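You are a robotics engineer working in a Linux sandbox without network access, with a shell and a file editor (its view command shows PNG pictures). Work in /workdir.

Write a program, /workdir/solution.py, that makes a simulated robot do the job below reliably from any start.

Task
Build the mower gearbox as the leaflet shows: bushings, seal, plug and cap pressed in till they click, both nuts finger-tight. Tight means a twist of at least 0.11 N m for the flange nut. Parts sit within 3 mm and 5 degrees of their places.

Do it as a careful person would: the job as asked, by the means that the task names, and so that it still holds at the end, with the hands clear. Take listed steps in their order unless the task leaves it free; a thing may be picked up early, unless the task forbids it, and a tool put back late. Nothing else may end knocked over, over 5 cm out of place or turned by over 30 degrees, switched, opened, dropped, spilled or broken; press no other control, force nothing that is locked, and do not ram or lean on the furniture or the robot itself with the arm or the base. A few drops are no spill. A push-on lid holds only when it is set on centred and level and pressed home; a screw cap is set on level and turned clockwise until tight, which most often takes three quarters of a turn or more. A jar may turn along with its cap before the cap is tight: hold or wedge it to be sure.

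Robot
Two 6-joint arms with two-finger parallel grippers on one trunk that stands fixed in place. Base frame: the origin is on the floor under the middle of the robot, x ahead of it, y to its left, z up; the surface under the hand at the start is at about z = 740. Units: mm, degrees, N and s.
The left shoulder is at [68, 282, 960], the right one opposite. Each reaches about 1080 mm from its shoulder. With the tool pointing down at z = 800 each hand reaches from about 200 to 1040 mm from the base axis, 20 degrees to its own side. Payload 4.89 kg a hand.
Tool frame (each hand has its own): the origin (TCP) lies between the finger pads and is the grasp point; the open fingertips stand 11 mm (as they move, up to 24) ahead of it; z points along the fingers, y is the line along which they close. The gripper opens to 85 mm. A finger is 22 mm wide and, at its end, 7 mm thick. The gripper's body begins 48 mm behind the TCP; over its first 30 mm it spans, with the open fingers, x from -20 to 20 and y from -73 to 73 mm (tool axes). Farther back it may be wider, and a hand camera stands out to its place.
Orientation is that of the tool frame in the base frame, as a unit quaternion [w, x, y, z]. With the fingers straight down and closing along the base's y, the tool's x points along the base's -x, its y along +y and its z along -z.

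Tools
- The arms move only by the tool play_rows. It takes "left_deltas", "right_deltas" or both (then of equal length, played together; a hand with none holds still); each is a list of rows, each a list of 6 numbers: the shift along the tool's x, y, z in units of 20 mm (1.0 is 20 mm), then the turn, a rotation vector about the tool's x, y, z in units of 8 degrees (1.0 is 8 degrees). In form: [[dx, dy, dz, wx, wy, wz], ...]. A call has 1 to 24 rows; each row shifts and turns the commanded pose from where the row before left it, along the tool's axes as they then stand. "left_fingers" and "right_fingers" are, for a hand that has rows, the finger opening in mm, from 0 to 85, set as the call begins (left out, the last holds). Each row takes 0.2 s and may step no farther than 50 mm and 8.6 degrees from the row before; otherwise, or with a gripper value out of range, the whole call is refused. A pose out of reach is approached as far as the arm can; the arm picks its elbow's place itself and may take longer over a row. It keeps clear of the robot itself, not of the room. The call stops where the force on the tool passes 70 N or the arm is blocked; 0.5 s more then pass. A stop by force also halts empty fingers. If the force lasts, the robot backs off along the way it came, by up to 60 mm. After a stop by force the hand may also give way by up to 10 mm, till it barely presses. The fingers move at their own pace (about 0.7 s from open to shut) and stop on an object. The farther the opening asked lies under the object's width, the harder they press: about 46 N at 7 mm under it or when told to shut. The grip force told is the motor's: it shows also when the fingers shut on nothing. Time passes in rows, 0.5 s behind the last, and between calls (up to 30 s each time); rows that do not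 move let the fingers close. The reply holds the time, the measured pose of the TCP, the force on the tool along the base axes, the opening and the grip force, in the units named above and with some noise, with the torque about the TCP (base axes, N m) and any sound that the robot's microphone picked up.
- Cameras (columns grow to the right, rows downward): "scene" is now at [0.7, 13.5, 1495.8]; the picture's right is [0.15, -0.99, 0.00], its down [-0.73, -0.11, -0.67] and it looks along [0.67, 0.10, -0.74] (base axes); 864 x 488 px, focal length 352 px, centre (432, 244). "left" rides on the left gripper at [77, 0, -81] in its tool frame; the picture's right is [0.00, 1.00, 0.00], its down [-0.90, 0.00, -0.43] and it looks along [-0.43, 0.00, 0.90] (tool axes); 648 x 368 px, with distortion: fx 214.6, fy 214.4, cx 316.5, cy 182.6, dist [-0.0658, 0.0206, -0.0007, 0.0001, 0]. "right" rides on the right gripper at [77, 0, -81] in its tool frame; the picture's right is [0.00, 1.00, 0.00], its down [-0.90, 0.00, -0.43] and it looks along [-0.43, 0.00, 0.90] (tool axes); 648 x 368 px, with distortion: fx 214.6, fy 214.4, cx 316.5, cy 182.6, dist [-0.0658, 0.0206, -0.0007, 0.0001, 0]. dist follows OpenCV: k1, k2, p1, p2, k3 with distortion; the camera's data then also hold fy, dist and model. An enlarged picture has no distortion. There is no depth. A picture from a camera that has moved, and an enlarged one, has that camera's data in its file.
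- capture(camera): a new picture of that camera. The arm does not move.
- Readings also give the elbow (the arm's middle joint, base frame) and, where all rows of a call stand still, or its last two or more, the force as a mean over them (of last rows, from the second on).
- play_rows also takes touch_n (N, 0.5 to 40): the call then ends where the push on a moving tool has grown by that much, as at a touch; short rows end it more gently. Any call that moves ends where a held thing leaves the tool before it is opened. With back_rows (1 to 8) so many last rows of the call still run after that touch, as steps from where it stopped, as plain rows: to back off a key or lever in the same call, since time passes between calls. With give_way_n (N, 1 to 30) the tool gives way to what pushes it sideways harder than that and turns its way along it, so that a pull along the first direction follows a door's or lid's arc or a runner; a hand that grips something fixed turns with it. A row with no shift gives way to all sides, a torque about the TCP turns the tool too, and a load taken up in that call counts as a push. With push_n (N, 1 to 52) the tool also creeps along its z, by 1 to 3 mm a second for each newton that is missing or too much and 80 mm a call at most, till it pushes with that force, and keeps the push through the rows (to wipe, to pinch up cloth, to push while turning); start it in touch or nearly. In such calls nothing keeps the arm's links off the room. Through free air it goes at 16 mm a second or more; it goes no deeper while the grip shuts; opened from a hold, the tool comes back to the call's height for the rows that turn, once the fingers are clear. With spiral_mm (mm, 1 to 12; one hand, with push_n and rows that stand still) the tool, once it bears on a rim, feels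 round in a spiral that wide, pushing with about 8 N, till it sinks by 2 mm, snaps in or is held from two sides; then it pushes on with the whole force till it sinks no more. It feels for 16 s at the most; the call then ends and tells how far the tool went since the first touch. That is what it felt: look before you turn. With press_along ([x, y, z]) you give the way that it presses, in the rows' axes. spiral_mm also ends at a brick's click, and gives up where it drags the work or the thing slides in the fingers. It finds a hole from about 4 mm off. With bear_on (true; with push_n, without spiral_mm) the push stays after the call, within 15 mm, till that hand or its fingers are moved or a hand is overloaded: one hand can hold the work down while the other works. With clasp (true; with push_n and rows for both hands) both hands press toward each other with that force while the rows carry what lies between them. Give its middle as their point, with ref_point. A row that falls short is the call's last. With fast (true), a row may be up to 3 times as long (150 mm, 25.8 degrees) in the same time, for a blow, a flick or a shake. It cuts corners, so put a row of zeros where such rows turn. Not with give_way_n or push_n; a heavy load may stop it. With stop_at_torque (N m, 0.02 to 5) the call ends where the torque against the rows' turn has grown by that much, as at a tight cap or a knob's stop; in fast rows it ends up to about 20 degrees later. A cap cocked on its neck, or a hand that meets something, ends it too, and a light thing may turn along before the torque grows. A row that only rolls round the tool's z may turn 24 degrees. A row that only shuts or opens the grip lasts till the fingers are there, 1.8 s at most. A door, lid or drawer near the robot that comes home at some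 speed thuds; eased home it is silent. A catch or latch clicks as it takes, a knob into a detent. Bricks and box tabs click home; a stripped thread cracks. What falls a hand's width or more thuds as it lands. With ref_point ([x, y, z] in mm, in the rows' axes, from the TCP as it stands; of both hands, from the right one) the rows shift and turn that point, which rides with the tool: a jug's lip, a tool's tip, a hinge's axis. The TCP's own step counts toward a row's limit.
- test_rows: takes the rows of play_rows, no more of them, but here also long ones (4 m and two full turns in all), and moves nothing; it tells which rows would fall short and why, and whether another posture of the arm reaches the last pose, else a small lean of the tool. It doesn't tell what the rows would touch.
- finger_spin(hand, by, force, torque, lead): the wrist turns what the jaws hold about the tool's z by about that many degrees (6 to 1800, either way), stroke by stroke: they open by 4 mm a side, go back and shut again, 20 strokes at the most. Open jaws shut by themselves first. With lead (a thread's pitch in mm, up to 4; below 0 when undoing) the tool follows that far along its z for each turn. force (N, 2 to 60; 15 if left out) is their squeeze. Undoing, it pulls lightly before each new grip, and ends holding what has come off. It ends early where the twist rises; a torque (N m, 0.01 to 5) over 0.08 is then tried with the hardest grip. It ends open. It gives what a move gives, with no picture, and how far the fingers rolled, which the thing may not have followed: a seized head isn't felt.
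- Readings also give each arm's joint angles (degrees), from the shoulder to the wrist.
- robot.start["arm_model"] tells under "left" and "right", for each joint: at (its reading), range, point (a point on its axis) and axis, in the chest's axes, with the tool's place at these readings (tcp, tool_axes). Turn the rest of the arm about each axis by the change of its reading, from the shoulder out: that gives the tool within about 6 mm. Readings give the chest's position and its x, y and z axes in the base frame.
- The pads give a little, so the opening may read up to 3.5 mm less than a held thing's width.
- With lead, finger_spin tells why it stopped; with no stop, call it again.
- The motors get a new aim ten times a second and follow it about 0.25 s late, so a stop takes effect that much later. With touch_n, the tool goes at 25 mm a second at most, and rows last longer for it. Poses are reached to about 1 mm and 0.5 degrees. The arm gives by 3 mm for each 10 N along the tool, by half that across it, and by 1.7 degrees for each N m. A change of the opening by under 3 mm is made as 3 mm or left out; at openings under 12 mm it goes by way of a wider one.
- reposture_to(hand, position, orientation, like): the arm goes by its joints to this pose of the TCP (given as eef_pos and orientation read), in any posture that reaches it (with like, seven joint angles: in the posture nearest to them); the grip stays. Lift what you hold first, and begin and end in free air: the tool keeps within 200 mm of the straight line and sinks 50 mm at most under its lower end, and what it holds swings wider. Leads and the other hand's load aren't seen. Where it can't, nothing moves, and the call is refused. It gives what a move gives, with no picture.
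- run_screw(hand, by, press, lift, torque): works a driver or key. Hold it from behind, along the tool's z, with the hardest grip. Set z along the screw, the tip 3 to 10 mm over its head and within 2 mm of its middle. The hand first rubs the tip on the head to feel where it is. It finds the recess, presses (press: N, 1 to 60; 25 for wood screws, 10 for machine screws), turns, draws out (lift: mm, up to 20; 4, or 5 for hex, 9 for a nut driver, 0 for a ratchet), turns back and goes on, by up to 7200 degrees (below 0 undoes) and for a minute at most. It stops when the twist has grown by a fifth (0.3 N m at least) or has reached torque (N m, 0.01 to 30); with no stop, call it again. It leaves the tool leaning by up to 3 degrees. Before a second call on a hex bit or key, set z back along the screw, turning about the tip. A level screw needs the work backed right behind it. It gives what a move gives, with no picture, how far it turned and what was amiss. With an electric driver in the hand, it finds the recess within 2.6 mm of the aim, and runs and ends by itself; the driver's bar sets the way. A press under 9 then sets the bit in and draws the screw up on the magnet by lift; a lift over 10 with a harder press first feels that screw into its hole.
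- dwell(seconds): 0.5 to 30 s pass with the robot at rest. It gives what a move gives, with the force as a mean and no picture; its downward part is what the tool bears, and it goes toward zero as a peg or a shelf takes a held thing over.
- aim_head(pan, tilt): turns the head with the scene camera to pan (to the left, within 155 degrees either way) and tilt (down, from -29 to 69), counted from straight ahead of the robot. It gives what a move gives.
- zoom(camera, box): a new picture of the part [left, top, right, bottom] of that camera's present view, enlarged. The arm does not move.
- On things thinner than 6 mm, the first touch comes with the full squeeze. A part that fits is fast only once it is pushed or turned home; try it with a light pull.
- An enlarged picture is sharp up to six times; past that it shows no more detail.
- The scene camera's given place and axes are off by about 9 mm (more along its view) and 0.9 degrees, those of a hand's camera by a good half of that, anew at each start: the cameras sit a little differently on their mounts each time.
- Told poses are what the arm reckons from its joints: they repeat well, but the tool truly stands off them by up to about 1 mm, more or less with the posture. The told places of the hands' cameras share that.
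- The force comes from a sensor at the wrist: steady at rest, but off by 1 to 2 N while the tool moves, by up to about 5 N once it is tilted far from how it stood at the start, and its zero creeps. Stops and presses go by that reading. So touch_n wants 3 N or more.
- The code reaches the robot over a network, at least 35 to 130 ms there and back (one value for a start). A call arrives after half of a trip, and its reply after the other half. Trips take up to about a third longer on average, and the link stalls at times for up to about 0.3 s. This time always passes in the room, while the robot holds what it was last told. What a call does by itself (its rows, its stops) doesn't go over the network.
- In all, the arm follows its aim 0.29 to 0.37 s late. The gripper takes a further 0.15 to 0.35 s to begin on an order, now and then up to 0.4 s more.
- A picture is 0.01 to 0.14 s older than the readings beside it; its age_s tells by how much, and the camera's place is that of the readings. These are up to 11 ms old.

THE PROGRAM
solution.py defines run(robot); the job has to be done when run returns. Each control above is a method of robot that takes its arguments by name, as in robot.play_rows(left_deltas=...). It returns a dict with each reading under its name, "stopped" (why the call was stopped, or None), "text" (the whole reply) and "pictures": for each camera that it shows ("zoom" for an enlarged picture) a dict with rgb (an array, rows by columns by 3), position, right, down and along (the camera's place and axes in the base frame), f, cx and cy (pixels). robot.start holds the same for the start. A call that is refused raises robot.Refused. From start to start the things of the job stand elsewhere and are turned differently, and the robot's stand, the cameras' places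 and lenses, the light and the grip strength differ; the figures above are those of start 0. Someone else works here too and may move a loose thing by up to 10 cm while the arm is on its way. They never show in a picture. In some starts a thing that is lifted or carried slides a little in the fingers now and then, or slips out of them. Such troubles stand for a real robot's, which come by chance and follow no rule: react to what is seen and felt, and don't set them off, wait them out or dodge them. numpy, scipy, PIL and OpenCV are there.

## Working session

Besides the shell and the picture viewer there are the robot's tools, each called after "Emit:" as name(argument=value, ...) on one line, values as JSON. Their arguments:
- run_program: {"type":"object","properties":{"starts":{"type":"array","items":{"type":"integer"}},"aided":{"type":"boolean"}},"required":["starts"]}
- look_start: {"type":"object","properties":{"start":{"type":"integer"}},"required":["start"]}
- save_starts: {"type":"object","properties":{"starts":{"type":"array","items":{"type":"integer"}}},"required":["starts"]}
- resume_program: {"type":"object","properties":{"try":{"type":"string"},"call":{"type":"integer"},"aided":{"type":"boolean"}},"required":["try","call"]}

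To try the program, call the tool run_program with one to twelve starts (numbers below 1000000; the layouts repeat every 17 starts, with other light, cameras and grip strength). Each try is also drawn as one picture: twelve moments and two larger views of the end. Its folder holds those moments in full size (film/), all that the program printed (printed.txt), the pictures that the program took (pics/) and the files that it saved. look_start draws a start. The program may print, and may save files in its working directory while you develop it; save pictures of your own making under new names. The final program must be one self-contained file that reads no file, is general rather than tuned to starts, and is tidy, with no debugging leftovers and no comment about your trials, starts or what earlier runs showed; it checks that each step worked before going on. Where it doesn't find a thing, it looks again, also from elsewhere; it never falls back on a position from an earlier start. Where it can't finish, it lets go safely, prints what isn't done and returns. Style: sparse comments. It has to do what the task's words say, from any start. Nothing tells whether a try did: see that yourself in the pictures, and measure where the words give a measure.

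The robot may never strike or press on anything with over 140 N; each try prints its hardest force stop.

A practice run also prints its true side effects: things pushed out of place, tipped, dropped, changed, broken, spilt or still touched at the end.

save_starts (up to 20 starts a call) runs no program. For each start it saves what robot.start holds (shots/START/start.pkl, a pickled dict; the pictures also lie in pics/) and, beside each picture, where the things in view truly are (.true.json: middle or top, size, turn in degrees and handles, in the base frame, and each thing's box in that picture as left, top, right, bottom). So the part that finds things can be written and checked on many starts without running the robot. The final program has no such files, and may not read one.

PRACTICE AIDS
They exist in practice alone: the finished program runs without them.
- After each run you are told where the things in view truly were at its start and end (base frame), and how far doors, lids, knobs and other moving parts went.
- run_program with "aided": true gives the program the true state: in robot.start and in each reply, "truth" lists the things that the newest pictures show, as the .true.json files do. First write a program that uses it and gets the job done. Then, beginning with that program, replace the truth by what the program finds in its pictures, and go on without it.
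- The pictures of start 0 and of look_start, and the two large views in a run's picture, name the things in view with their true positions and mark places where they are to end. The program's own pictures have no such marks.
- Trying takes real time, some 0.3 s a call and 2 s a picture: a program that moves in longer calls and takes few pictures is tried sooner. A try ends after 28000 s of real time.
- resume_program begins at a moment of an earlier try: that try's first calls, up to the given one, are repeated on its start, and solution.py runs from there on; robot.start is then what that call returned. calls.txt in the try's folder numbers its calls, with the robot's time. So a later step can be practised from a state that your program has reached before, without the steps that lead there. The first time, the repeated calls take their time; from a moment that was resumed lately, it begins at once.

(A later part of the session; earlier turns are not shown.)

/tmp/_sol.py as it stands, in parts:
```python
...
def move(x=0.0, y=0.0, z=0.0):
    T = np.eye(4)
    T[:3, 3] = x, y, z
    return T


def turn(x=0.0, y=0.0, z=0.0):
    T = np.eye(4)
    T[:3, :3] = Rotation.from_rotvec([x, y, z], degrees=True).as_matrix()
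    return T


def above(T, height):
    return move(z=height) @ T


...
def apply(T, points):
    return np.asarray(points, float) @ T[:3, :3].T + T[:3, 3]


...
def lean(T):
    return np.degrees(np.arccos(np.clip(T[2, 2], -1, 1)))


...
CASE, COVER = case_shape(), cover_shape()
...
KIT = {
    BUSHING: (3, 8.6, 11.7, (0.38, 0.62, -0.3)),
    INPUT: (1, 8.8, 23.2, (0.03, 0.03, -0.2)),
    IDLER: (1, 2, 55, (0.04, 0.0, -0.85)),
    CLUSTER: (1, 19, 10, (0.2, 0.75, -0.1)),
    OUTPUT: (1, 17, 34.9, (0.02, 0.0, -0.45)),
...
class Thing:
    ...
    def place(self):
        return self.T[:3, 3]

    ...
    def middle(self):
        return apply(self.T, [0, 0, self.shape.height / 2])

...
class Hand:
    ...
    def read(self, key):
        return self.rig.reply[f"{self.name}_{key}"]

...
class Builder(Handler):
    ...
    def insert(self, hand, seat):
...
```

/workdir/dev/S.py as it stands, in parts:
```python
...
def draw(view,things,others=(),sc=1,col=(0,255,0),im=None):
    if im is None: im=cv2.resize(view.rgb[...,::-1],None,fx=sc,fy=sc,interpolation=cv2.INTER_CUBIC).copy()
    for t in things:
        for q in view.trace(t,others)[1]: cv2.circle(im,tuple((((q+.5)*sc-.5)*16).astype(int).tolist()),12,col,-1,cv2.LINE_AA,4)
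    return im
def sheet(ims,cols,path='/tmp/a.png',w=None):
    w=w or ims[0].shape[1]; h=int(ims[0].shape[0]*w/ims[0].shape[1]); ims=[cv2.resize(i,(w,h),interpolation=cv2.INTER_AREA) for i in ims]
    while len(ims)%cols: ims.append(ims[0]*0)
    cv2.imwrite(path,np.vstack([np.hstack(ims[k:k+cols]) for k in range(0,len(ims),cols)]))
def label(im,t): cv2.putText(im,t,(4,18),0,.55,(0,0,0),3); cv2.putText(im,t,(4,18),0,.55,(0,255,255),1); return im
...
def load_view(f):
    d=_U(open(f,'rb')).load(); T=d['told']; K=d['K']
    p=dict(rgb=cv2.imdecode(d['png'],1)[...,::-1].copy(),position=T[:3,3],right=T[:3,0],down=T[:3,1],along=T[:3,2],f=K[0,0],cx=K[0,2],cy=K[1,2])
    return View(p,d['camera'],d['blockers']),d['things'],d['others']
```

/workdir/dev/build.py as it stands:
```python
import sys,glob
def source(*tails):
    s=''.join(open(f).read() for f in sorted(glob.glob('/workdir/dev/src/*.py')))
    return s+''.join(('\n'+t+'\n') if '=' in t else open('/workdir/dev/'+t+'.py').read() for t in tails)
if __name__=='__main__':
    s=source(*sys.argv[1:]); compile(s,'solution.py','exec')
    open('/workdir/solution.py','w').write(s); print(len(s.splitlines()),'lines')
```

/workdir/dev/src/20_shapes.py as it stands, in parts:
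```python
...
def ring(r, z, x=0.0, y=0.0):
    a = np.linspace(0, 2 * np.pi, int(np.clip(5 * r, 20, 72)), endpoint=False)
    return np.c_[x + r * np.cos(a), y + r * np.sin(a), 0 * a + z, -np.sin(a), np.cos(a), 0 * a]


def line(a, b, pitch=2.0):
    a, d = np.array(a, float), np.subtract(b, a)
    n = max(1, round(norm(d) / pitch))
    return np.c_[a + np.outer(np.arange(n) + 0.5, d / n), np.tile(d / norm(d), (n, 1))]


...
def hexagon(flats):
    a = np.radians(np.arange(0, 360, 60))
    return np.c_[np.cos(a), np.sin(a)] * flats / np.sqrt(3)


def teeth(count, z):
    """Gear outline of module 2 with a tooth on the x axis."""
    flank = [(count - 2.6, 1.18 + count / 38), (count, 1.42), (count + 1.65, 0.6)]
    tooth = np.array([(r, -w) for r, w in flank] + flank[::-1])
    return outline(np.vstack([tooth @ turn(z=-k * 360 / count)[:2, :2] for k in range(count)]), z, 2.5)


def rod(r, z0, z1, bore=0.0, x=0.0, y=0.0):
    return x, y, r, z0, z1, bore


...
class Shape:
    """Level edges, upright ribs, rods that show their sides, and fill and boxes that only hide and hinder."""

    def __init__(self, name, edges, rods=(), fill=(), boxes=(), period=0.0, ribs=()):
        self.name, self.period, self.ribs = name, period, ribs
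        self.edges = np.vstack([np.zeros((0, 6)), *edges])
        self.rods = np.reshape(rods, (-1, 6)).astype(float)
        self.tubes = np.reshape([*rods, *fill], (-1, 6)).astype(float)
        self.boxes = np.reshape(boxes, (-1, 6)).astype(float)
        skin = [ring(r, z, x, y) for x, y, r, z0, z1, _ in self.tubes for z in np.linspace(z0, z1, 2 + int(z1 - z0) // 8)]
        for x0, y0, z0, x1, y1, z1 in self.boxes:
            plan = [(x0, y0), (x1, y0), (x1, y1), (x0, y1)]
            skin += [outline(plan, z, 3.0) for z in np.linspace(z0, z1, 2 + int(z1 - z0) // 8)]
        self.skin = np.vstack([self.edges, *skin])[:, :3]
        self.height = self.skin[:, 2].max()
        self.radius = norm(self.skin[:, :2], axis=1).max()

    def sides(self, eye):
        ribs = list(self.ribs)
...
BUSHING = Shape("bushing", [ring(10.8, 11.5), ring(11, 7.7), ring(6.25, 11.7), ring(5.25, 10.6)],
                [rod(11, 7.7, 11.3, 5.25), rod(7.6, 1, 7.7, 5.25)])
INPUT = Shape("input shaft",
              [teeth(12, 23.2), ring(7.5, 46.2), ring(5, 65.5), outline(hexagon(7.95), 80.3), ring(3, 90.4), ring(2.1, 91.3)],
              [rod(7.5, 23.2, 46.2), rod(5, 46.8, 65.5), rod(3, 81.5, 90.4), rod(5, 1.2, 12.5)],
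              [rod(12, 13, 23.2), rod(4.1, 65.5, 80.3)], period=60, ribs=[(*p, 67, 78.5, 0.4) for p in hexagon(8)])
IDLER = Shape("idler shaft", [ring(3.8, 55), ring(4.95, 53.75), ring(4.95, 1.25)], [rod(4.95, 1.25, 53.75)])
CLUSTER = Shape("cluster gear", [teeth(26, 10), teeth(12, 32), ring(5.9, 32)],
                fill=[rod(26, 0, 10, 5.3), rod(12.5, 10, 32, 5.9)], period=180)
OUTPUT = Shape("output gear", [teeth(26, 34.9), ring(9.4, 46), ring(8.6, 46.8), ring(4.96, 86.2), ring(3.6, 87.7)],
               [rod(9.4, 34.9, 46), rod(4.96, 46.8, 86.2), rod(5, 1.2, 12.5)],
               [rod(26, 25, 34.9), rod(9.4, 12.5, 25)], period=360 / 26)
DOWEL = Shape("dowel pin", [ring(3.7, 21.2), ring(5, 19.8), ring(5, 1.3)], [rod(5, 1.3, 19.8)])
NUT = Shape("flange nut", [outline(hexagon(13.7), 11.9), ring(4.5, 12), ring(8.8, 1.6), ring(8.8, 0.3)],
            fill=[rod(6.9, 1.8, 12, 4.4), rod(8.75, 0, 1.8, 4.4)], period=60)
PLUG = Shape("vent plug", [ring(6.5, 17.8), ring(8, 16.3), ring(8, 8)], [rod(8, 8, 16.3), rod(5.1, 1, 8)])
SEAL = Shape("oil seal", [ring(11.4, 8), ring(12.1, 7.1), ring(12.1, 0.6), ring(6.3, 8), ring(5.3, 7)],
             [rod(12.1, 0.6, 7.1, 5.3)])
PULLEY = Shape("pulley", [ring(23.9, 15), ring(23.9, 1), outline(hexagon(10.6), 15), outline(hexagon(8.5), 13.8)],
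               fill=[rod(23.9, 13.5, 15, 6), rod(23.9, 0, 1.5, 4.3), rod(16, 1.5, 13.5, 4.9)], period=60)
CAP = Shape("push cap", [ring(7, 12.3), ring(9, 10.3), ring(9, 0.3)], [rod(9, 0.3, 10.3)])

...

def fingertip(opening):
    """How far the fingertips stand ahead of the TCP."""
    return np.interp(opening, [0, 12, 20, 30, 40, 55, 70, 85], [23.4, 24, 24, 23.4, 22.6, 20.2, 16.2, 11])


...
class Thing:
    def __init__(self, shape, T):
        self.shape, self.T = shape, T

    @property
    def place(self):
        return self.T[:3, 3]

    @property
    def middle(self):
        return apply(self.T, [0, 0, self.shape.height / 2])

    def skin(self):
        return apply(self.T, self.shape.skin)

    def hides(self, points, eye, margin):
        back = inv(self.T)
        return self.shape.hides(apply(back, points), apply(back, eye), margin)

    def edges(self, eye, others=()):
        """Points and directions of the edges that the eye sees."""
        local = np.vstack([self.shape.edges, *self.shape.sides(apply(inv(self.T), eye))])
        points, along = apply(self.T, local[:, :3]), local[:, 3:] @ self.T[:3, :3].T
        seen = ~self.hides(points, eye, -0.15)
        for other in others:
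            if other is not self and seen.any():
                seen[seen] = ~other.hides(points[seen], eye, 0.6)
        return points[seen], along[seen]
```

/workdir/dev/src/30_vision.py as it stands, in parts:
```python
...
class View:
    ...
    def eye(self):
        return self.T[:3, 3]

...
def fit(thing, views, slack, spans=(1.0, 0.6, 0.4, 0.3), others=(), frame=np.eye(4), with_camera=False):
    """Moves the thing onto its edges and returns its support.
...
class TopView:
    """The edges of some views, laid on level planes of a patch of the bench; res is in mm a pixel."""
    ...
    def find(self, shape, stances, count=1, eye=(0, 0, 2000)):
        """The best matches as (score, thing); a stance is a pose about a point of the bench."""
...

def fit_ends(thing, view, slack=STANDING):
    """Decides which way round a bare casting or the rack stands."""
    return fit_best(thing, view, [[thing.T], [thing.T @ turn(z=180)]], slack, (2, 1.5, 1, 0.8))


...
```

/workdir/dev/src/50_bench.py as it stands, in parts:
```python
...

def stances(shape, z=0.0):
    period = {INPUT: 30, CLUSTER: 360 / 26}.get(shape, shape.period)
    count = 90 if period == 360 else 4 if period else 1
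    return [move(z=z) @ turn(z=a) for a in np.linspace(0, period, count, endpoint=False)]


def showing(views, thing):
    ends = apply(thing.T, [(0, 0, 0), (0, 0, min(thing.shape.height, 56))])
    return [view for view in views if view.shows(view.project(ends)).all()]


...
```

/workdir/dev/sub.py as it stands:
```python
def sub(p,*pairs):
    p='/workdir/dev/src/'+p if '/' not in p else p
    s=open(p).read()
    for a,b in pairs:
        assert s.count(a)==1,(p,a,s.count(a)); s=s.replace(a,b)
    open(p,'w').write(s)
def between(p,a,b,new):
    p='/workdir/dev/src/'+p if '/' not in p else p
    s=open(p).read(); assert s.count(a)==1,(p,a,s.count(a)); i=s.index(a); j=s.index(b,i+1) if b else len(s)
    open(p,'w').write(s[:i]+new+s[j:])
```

```bash
cd /workdir; cat > dev/falls.py <<'E'
import sys; sys.path.insert(0,'/workdir/dev')
from S import *
import re,ast,os
def falls(pattern='019_start*'):
    out=[]
    for d in sorted(glob.glob('/workdir/runs/'+pattern)):
        cur=None
        for l in open(d+'/log.txt'):
            if l.startswith('DROP'): cur=dict(dir=d,wide=[],near=[],line=l); 
            m=re.match(r'TRUE (\d+) (\w+) ([a-z ]+) (None|\{.*)',l)
            if m:
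                if not cur['wide'] and not cur['near']: out.append(cur)
                cur['name']=m[3]; cur['shape']={s.name:s for s in (COVER,*KIT)}[m[3]]; cur['true']=ast.literal_eval(m[4]); cur[m[2]].append(f'{d}/v/{int(m[1]):03d}_{m[2]}.pkl')
    return out
if __name__=='__main__':
    F=falls()
    for name in sys.argv[1:]:
        ims=[]
        for k,f in enumerate(F):
            if f['name'].startswith(name):
                for p in f['near']:
                    v,_,_=load_view(p); im=v.rgb[...,::-1].copy(); h,w=im.shape[:2]; im=im[:,max(0,(w-h)//2-20):(w+h)//2+20]
                    ims.append(label(cv2.resize(im,(380,340)),f"{k} {f['name'][:6]} t{f['true']['tilt']}"))
        sheet(ims,4,f'/tmp/f_{name}.png')
    print(len(F),[(k,f['name'][:6],f['true'] and f['true']['tilt']) for k,f in enumerate(F)])
E
python3 dev/falls.py bush oil vent flange pulley cluster input output dowel idler
```

```text
69 [(0, 'oil se', 90), (1, 'push c', None), (2, 'flange', 101), (3, 'dowel ', 90), (4, 'output', 113), (5, 'bushin', 180), (6, 'idler ', 90), (7, 'bushin', 67), (8, 'cluste', 122), (9, 'pulley', 13), (10, 'vent p', 90), (11, 'bushin', 180), (12, 'input ', 99), (13, 'flange', 101), (14, 'vent p', 68), (15, 'output', 47), (16, 'bushin', 67), (17, 'idler ', 90), (18, 'bushin', 67), (19, 'push c', None), (20, 'dowel ', 90), (21, 'input ', 105), (22, 'dowel ', 90), (23, 'pulley', 90), (24, 'cluste', 180), (25, 'idler ', 90), (26, 'oil se', 90), (27, 'input ', 99), (28, 'flange', 101), (29, 'vent p', 90), (30, 'dowel ', 90), (31, 'bushin', None), (32, 'flange', None), (33, 'dowel ', None), (34, 'bushin', None), (35, 'output', None), (36, 'push c', None), (37, 'bushin', None), (38, 'idler ', 0), (39, 'dowel ', 90), (40, 'push c', None), (41, 'vent p', 90), (42, 'flange',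 101), (43, 'output', 113), (44, 'bushin', 180), (45, 'cluste', None), (46, 'bushin', None), (47, 'oil se', None), (48, 'bushin', None), (49, 'pulley', None), (50, 'flange', None), (51, 'dowel ', None), (52, 'input ', 99), (53, 'bushin', 180), (54, 'bushin', 180), (55, 'oil se', 90), (56, 'push c', None), (57, 'output', 113), (58, 'dowel ', 90), (59, 'bushin', 180), (60, 'cluste', 123), (61, 'dowel ', 90), (62, 'idler ', 90), (63, 'pulley', None), (64, 'vent p', 180), (65, 'push c', None), (66, 'oil se', None), (67, 'bushin', None), (68, 'flange', None)]
```

View /tmp/f_bush.png

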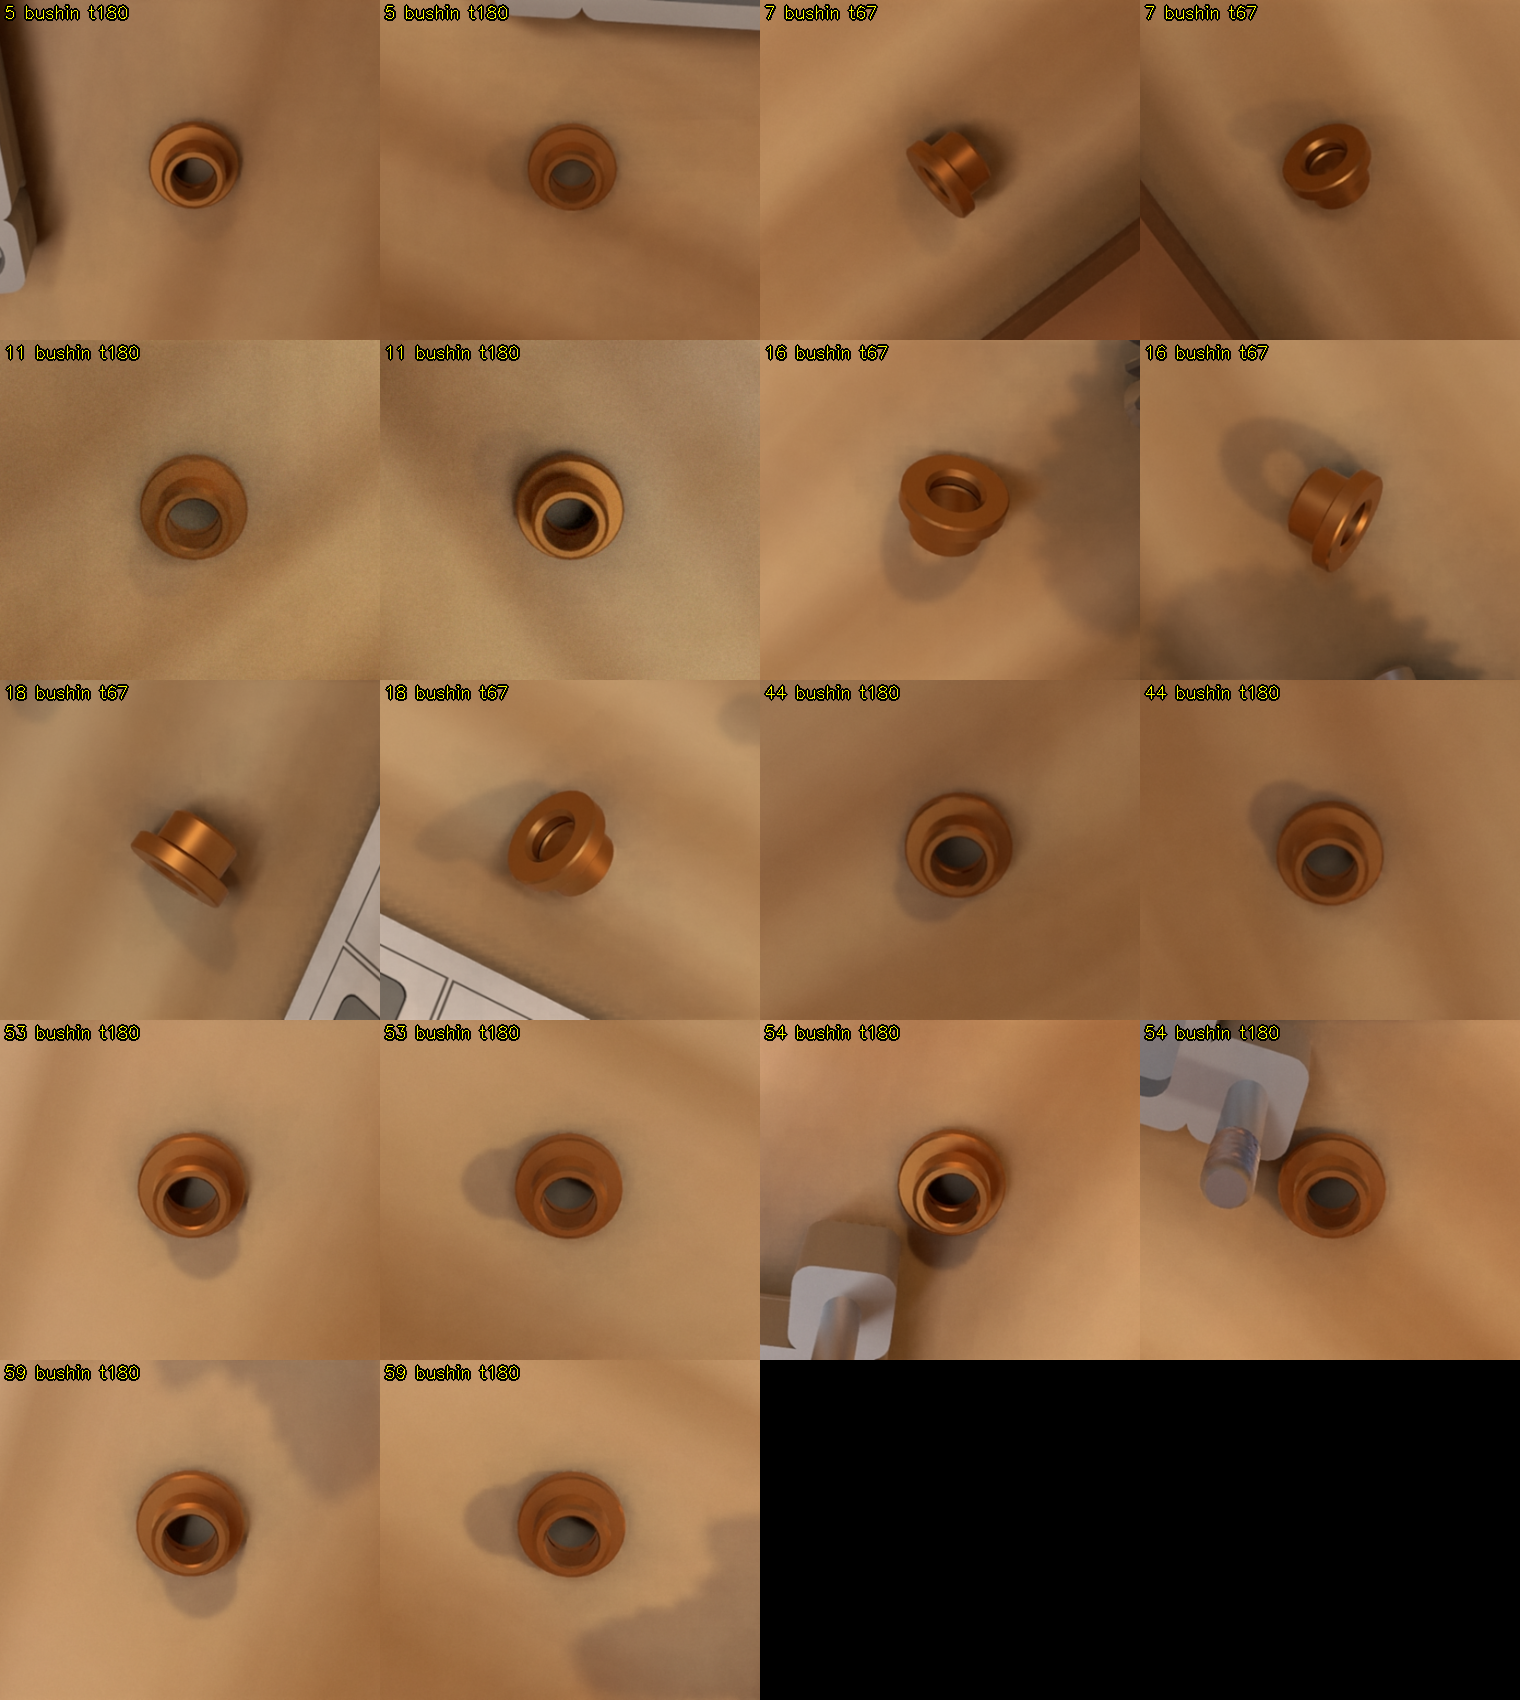

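```bash
cd /workdir; cat > /tmp/t1.py <<'E'
import sys; sys.path.insert(0,'/workdir/dev')
from falls import *
F=falls(); ims=[]
for k in (0,26,55,2,13,28,10,14,64,9,23,8,24,60,12,21,4,15):
    f=F[k]
    for p in f['near']:
        v,_,_=load_view(p); im=v.rgb[...,::-1].copy(); h,w=im.shape[:2]; im=im[:,max(0,(w-h)//2-20):(w+h)//2+20]
        ims.append(label(cv2.resize(im,(300,270)),f"{k} {f['name'][:6]} t{f['true']['tilt']}"))
sheet(ims,6)
E
python3 /tmp/t1.py
```

```text
(no output)
```

View /tmp/a.png

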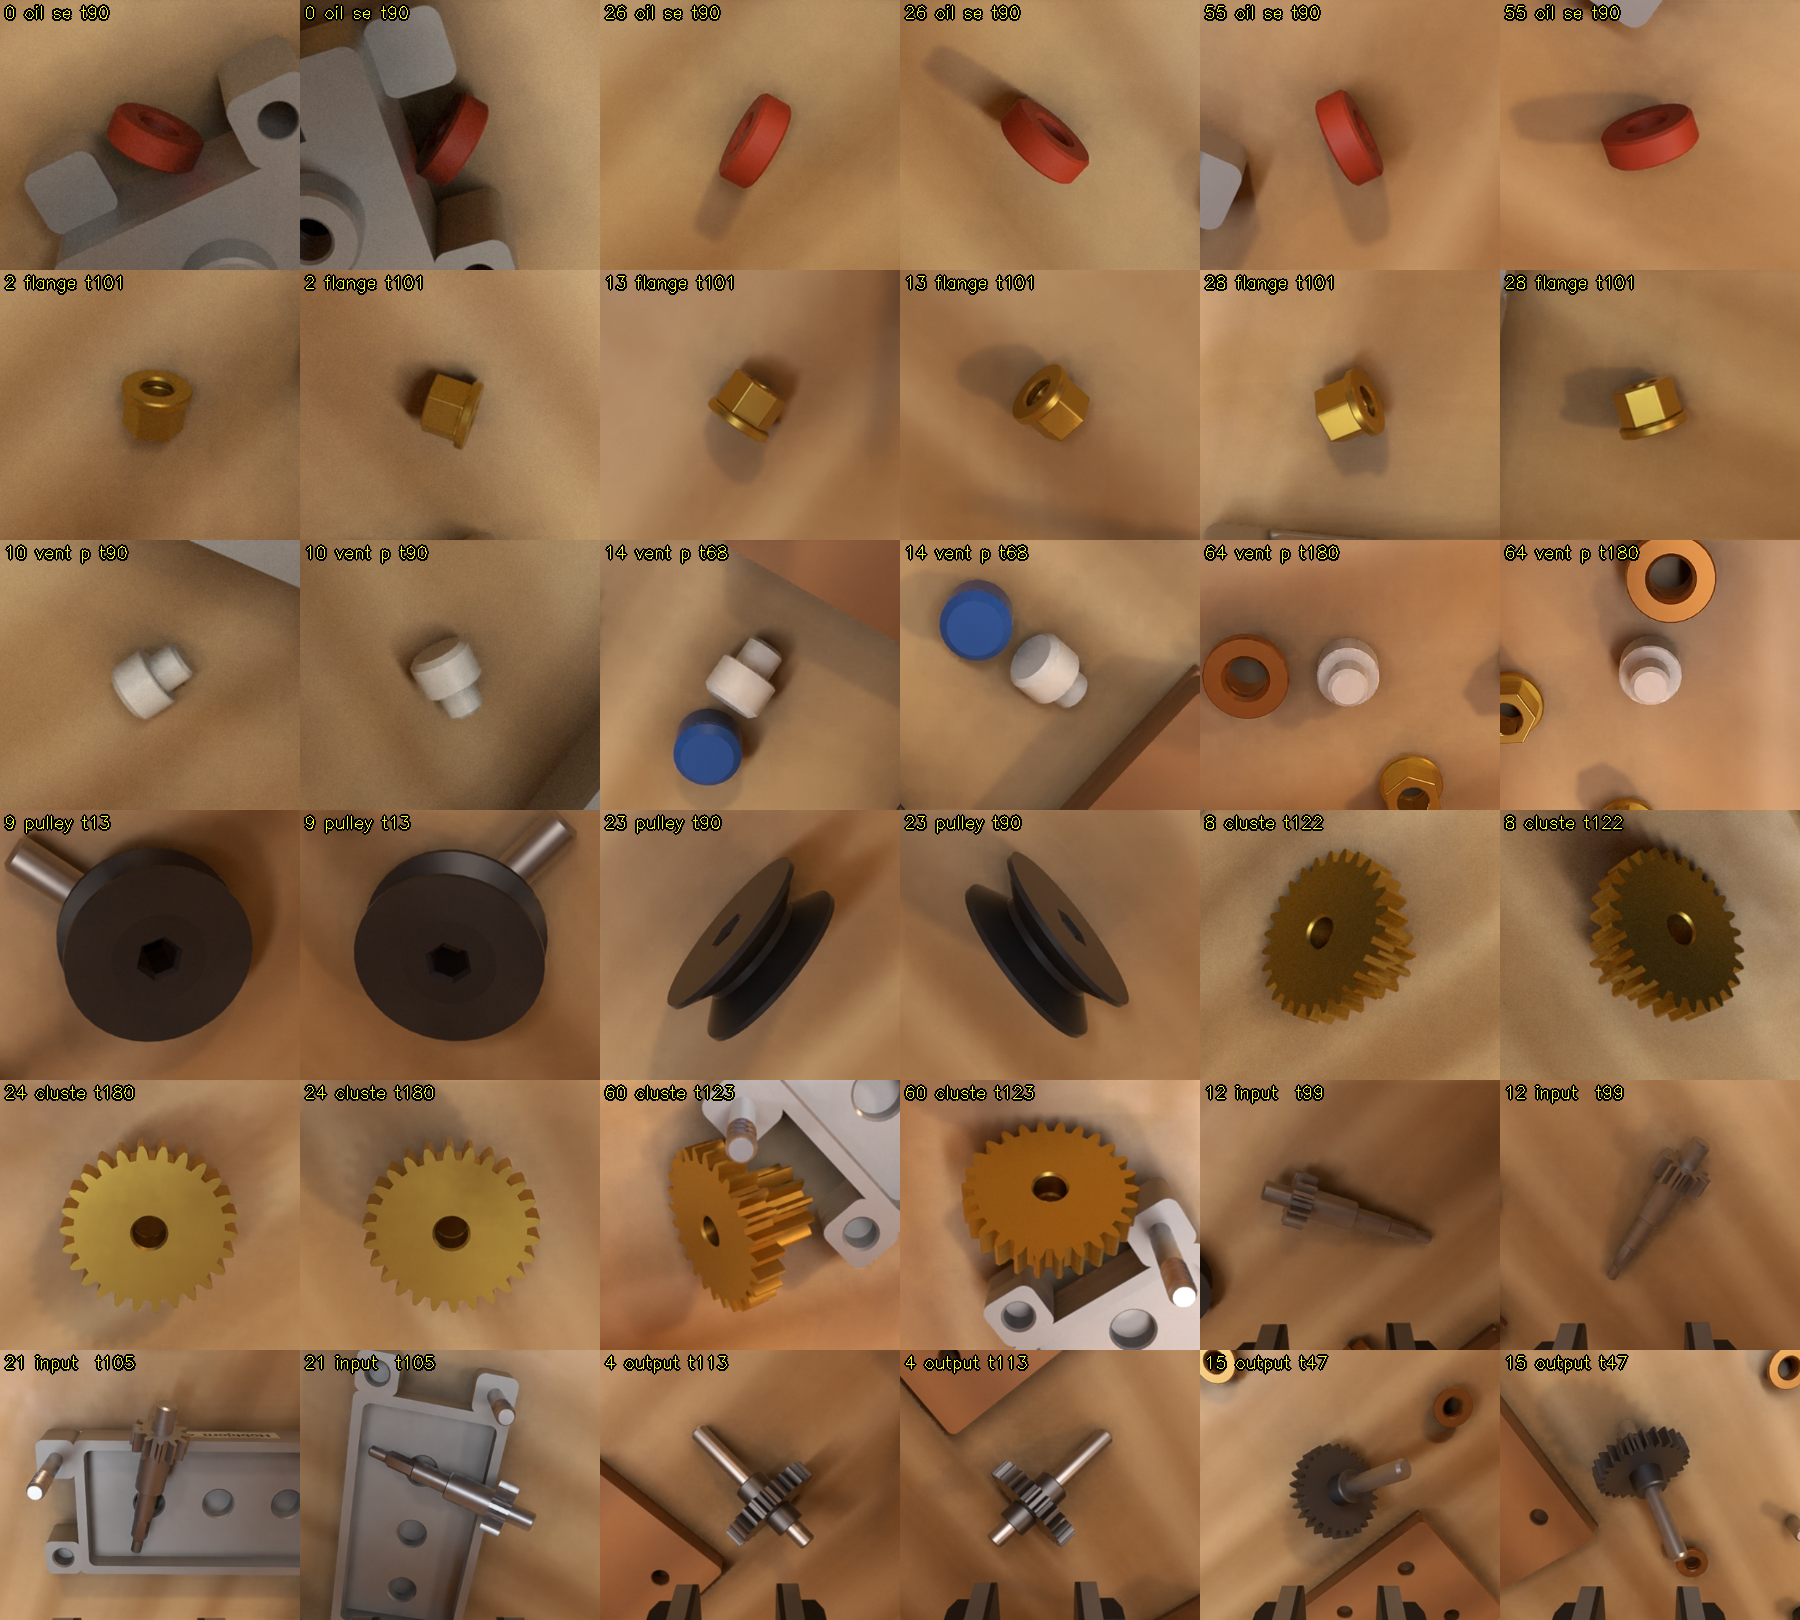

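```bash
cd /workdir; cat > /tmp/t1.py <<'E'
import sys; sys.path.insert(0,'/workdir/dev')
from falls import *
F=falls(); ims=[]
for k in (1,19,36,40,56,65):
    f=F[k]
    for p in f['wide'][:1]:
        v,_,_=load_view(p); im=v.rgb[...,::-1].copy()
        ims.append(label(im,f"{k} {f['name'][:6]}"))
for n in ('113_second','116_second'):
    v,_,_=load_view(f'/workdir/runs/019_start46/v/{n}.pkl'); ims.append(v.rgb[...,::-1].copy())
for k in (26,55):
    for p in F[k]['near']:
        v,_,_=load_view(p); im=v.rgb[...,::-1].copy(); h,w=im.shape[:2]; ims.append(cv2.resize(im[h//4:3*h//4,w//4:3*w//4],(w,h),interpolation=cv2.INTER_CUBIC))
print(ims[0].shape)
sheet(ims,3,w=640)
E
python3 /tmp/t1.py
```

```text
(372, 648, 3)
```

View /tmp/a.png

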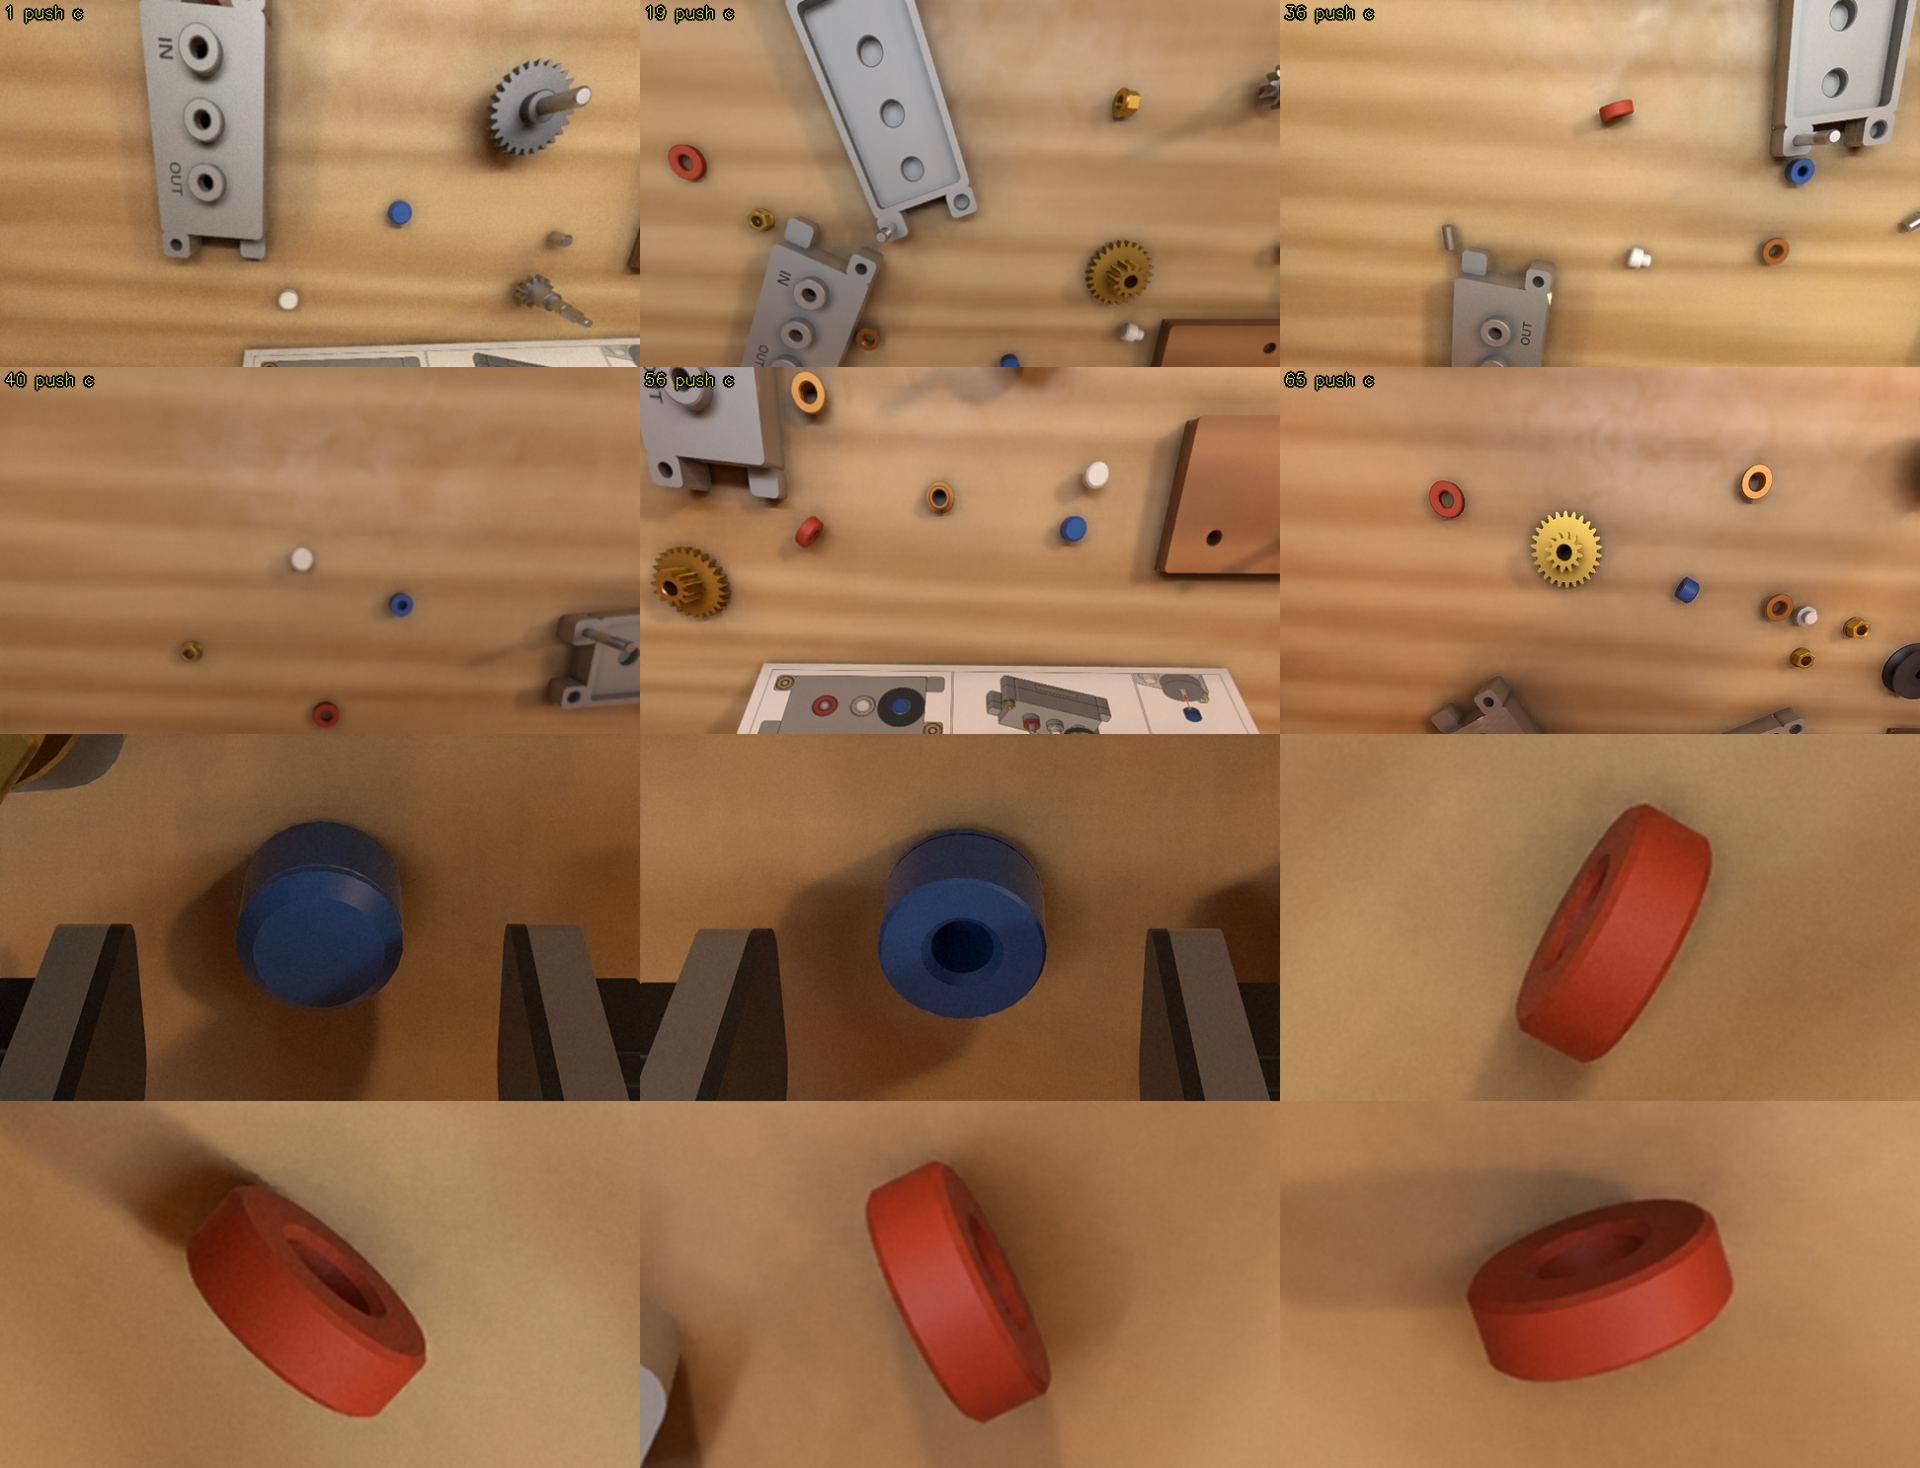

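```bash
cd /workdir/dev; cp -r src src_019; cat sub.py; python3 - <<'E'
exec(open('/workdir/dev/sub.py').read())
sub('20_shapes.py',
('''    """Level edges, upright ribs, rods that show their sides, and fill and boxes that only hide and hinder."""

    def __init__(self, name, edges, rods=(), fill=(), boxes=(), period=0.0, ribs=()):
        self.name, self.period, self.ribs = name, period, ribs
        self.edges = np.vstack([np.zeros((0, 6)), *edges])
''','''    """Level edges, upright ribs, rods that show their sides, and fill and boxes that only hide and hinder.

    The edges under it count once it has fallen over.
    """

    def __init__(self, name, edges, rods=(), fill=(), boxes=(), period=0.0, ribs=(), under=()):
        self.name, self.period, self.ribs = name, period, ribs
        self.edges = np.vstack([np.zeros((0, 6)), *edges])
        self.all_edges = np.vstack([self.edges, *under])
'''),
("self.skin = np.vstack([self.edges, *skin])","self.skin = np.vstack([self.all_edges, *skin])"),
("[rod(11, 7.7, 11.3, 5.25), rod(7.6, 1, 7.7, 5.25)])","[rod(11, 7.7, 11.3, 5.25), rod(7.6, 1, 7.7, 5.25)], under=[ring(7.6, 0.9), ring(5.4, 0), ring(7.6, 7.7)])"),
("period=60, ribs=[(*p, 67, 78.5, 0.4) for p in hexagon(8)])","period=60, ribs=[(*p, 67, 78.5, 0.4) for p in hexagon(8)],\n              under=[teeth(12, 13), ring(3.8, 0), ring(5, 1.2)])"),
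("[rod(4.95, 1.25, 53.75)])","[rod(4.95, 1.25, 53.75)],\n              under=[ring(3.8, 0)])"),
("rod(12.5, 10, 32, 5.9)], period=180)","rod(12.5, 10, 32, 5.9)], period=180, under=[teeth(26, 0), ring(5.9, 0)])"),
("rod(9.4, 12.5, 25)], period=360 / 26)","rod(9.4, 12.5, 25)], period=360 / 26,\n               under=[teeth(26, 25), ring(9.4, 13), ring(3.8, 0), ring(5, 1.2)])"),
("[rod(5, 1.3, 19.8)])","[rod(5, 1.3, 19.8)], under=[ring(3.7, 0)])"),
("rod(8.75, 0, 1.8, 4.4)], period=60)","rod(8.75, 0, 1.8, 4.4)], period=60,\n            under=[ring(4.5, 0), *(line((*p, 2.2), (*p, 11.4), 1) for p in hexagon(13.9))])"),
("[rod(8, 8, 16.3), rod(5.1, 1, 8)])","[rod(8, 8, 16.3), rod(5.1, 1, 8)],\n             under=[ring(4.1, 0), ring(5.1, 1)])"),
("[rod(12.1, 0.6, 7.1, 5.3)])","[rod(12.1, 0.6, 7.1, 5.3)], under=[ring(11.4, 0), ring(6.3, 0)])"),
("rod(16, 1.5, 13.5, 4.9)], period=60)","rod(16, 1.5, 13.5, 4.9)], period=60,\n               under=[ring(23.9, 13.5), ring(23.9, 0)])"),
("[rod(9, 0.3, 10.3)])","[rod(9, 0.3, 10.3, 3.1)], [rod(7, 10.3, 12.3)],\n            under=[ring(4.2, 0), ring(3.1, 1.1)])"),
("local = np.vstack([self.shape.edges, *self.shape.sides(apply(inv(self.T), eye))])",
 "own = self.shape.all_edges if self.fallen else self.shape.edges\n        local = np.vstack([own, *self.shape.sides(apply(inv(self.T), eye))])"),
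('''    def skin(self):
''','''    @property
    def fallen(self):
        return lean(self.T) > 20

    def skin(self):
'''),
('''

def fingertip(opening):''','''# The leans at which a part can come to rest, and the parts that are alike at both ends.
RESTS = {
    BUSHING: (67, 180), INPUT: (99,), IDLER: (90,), CLUSTER: (123, 180), OUTPUT: (47, 113), DOWEL: (90,),
    NUT: (101, 180), PLUG: (68, 90, 180), SEAL: (90,), PULLEY: (90,), CAP: (90, 180),
}
REVERSIBLE = (IDLER, DOWEL, SEAL, PULLEY)


def resting(shape, tilt):
    """The pose at this lean with the middle over the origin, on a flat or on two teeth."""
    spin = {NUT: 30, INPUT: 15, CLUSTER: 180 / 26, OUTPUT: 180 / 26}.get(shape, 0)
    T = turn(y=tilt) @ turn(z=spin) @ move(z=-shape.height / 2)
    return above(T, -apply(T, shape.skin)[:, 2].min())


def fingertip(opening):'''))
E
grep -n "^KIT" -A22 src/20_shapes.py | tail -14
```

```text
def sub(p,*pairs):
    p='/workdir/dev/src/'+p if '/' not in p else p
    s=open(p).read()
    for a,b in pairs:
        assert s.count(a)==1,(p,a,s.count(a)); s=s.replace(a,b)
    open(p,'w').write(s)
def between(p,a,b,new):
    p='/workdir/dev/src/'+p if '/' not in p else p
    s=open(p).read(); assert s.count(a)==1,(p,a,s.count(a)); i=s.index(a); j=s.index(b,i+1) if b else len(s)
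    open(p,'w').write(s[:i]+new+s[j:])
177-    SEAL: (1, 8.8, 8, (0.74, 0.22, -0.5)),
178-    PULLEY: (1, 16, 15, (0.02, 0.0, -0.7)),
179-    CAP: (1, 4.5, 12.3, (-0.38, -0.45, -0.4)),
180-}
181-# The leans at which a part can come to rest, and the parts that are alike at both ends.
182-RESTS = {
183-    BUSHING: (67, 180), INPUT: (99,), IDLER: (90,), CLUSTER: (123, 180), OUTPUT: (47, 113), DOWEL: (90,),
184-    NUT: (101, 180), PLUG: (68, 90, 180), SEAL: (90,), PULLEY: (90,), CAP: (90, 180),
185-}
186-REVERSIBLE = (IDLER, DOWEL, SEAL, PULLEY)
187-
188-
189-def resting(shape, tilt):
190-    """The pose at this lean with the middle over the origin, on a flat or on two teeth."""
```

```bash
cd /workdir/dev; python3 - <<'E'
exec(open('/workdir/dev/sub.py').read())
sub('30_vision.py',
('''def fit_ends(thing''','''def stances(shape, z=0.0, tilt=0, res=1.0):
    """Poses about a point of the bench that differ by a little more than the pixels tell apart."""
    if tilt % 180:
        period, count = 180 if shape in REVERSIBLE else 360, max(24, int(1.5 * max(shape.height, 2 * shape.radius) / res))
    else:
        period = {INPUT: 30, CLUSTER: 360 / 26}.get(shape, shape.period)
        count = 90 if period == 360 else 4 if period else 1
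    T = resting(shape, tilt) if tilt else np.eye(4)
    return [move(z=z) @ turn(z=a) @ T for a in np.linspace(0, period, count, endpoint=False)]


def fit_level(thing, views, slack, spans, others=()):
    """Fits a thing however it lies; the slack is along and about the base's axes."""
    return fit(thing, views, slack, spans, others, inv(thing.T) @ move(*thing.middle))


def make_out_lie(shape, views, place, heights, others):
    """How a part stands, lies or leans within 15 mm of a place, as (support, thing)."""
    size, found = max(shape.height / 2, shape.radius), []
    res = np.clip(size / 25, 0.5, 1.2)
    for z in heights:
        top = TopView(views, place[:2] - size - 20, place[:2] + size + 20, res, views[0].camera.bench + z)
        for tilt in (0, *RESTS[shape]):
            for _, thing in top.find(shape, stances(shape, 0, tilt, res), 2):
                if norm(thing.middle[:2] - place[:2]) < 15 + size / 3:
                    support = fit_level(thing, views, (2, 2, 0.3, 0.005, 0.005, 8), res * np.array([4, 3, 2, 1.2, 0.8]), others)
                    found.append((support - 0.05 * bool(z), thing))
    for _, thing in sorted(found, key=lambda hit: -hit[0])[:3]:
        free = Thing(shape, thing.T)
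        found.append((fit_level(free, views, (3, 3, 4, 8, 8, 8), res * np.array([5, 4, 3, 2, 1.2, 0.8]), others) - 0.08, free))
    return max(found, key=lambda hit: hit[0], default=(0.0, None))


def fit_ends(thing'''))
between('50_bench.py','def stances(shape','def showing','')
E
cat > /tmp/t2.py <<'E'
import sys; sys.path.insert(0,'/workdir/dev')
from falls import *
F=falls(); ims=[]; rng=np.random.default_rng(0)
sel=[int(a) for a in sys.argv[1:]]
for k,f in enumerate(F):
    if not f['near'] or (sel and k not in sel): continue
    vs=[load_view(p) for p in f['near']]; others=vs[0][2]; vs=[v[0] for v in vs]; tr=f['true']; c=np.array(tr['centre'],float)
    t0=time.time(); s,th=make_out_lie(f['shape'],vs,c+rng.normal(0,3,3),(0,12) if k==21 else (0,),others)
    if th is None: print(k,f['name'],None); continue
    print(k,f['name'],tr['tilt'],'%.2f'%s,'lean %.1f'%lean(th.T),(th.middle-c-(0,0,vs[0].camera.bench-740)).round(1),'%.1fs'%(time.time()-t0),'<<<<' if abs(lean(th.T)-tr['tilt'])>4 else '')
    for v in vs:
        im=draw(v,[th],others); h,w=im.shape[:2]; im=im[:,max(0,(w-h)//2-20):(w+h)//2+20]; ims.append(label(cv2.resize(im,(380,340)),f"{k} {s:.2f}"))
sheet(ims,min(len(ims),4))
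E
python3 /tmp/t2.py
```

```text
0 oil seal 90 0.62 lean 90.0 [0.2 0.9 0. ] 0.5s 
2 flange nut 101 0.56 lean 101.0 [ 0.5  1.1 -0.1] 0.6s 
3 dowel pin 90 0.31 lean 90.0 [ 1.9  1.9 -0.1] 0.4s 
4 output gear 113 0.45 lean 113.0 [0.1 0.7 0.5] 1.1s 
5 bushing 180 0.87 lean 180.0 [0.1 0.7 0. ] 0.6s 
6 idler shaft 90 0.82 lean 90.0 [-0.7  0.7  0.2] 0.3s 
7 bushing 67 0.70 lean 67.0 [-0.3  0.5  1. ] 0.7s 
8 cluster gear 122 0.61 lean 122.3 [ 0.4  0.6 -1.2] 0.6s 
9 pulley 13 0.81 lean 12.2 [0.  0.7 1. ] 0.2s 
10 vent plug 90 0.62 lean 90.0 [0.4 1.  0. ] 0.8s 
11 bushing 180 0.83 lean 180.0 [ 0.3  0.4 -0.5] 0.7s 
12 input shaft 99 0.50 lean 99.0 [-0.6  0.6 -0.1] 0.6s 
13 flange nut 101 0.41 lean 101.0 [-0.3  4.2 -0.3] 0.6s 
14 vent plug 68 0.71 lean 68.0 [-0.5  0.1 -0.2] 0.8s 
15 output gear 47 0.49 lean 47.5 [-0.1 -0.3 -0.1] 1.0s 
16 bushing 67 0.69 lean 67.0 [-0.1  0.4  0.4] 0.7s 
17 idler shaft 90 0.82 lean 90.0 [ 0.5 -0.3 -0.3] 0.2s 
18 bushing 67 0.70 lean 67.0 [ 0.1 -0.5  0.3] 0.7s 
20 dowel pin 90 0.57 lean 90.0 [0.5 0.1 0.1] 0.4s 
21 input shaft 105 0.21 lean 99.0 [  5.7 -12.  -17. ] 1.0s <<<<
22 dowel pin 90 0.41 lean 90.0 [ 0.6  1.9 -0. ] 0.4s 
23 pulley 90 0.82 lean 90.0 [ 0.2 -0.6 -0.3] 0.3s 
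24 cluster gear 180 0.87 lean 180.0 [-0.3 -0.   0.2] 0.5s 
25 idler shaft 90 0.80 lean 90.0 [-0.2  0.1  0.2] 0.4s 
26 oil seal 90 0.77 lean 90.0 [1.6 0.1 0.1] 0.7s 
27 input shaft 99 0.53 lean 99.0 [-0.  -0.1 -0.2] 1.0s 
28 flange nut 101 0.61 lean 101.0 [-0.1 -0.7  0. ] 0.5s 
29 vent plug 90 0.66 lean 90.0 [ 1.2 -0.3  0. ] 0.9s 
30 dowel pin 90 0.55 lean 90.0 [ 1.3 -0.2  0.2] 0.3s 
38 idler shaft 0 0.76 lean 0.7 [0.7 1.  0.8] 0.3s 
39 dowel pin 90 0.20 lean 90.0 [ 2.5 -1.9  0. ] 0.5s 
41 vent plug 90 0.61 lean 90.0 [0.7 0.7 0.1] 1.0s 
42 flange nut 101 0.56 lean 101.0 [0.8 0.7 0.3] 0.5s 
43 output gear 113 0.46 lean 113.1 [0.4 1.4 0.4] 1.1s 
44 bushing 180 0.81 lean 180.0 [ 1.1  1.6 -0.1] 0.7s 
52 input shaft 99 0.25 lean 99.0 [ 1.7 17.1  0. ] 0.6s 
53 bushing 180 0.84 lean 180.0 [ 0.3 -0.3 -0.5] 0.8s 
54 bushing 180 0.85 lean 180.0 [-0.   0.4 -0.2] 0.7s 
55 oil seal 90 0.78 lean 90.0 [-0.2 -0.2  0.5] 0.5s 
57 output gear 113 0.48 lean 113.2 [0.2 0.1 0.5] 1.1s 
58 dowel pin 90 0.49 lean 90.4 [ 0.1 -0.  -0.4] 0.5s 
59 bushing 180 0.85 lean 180.0 [-0.2 -0.1 -0.5] 0.8s 
60 cluster gear 123 0.63 lean 123.0 [ 0.   0.1 -0.1] 0.6s 
61 dowel pin 90 0.46 lean 90.0 [0.6 0.3 0.3] 0.3s 
62 idler shaft 90 0.80 lean 90.0 [-0.4 -0.2  0.5] 0.3s 
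64 vent plug 180 0.80 lean 180.0 [-0.3 -0.5  0. ] 0.7s 
```

```bash
cd /workdir/dev; python3 /tmp/t2.py 3 39 13 2 52 27 4 21 >/dev/null
```

```text
(no output)
```

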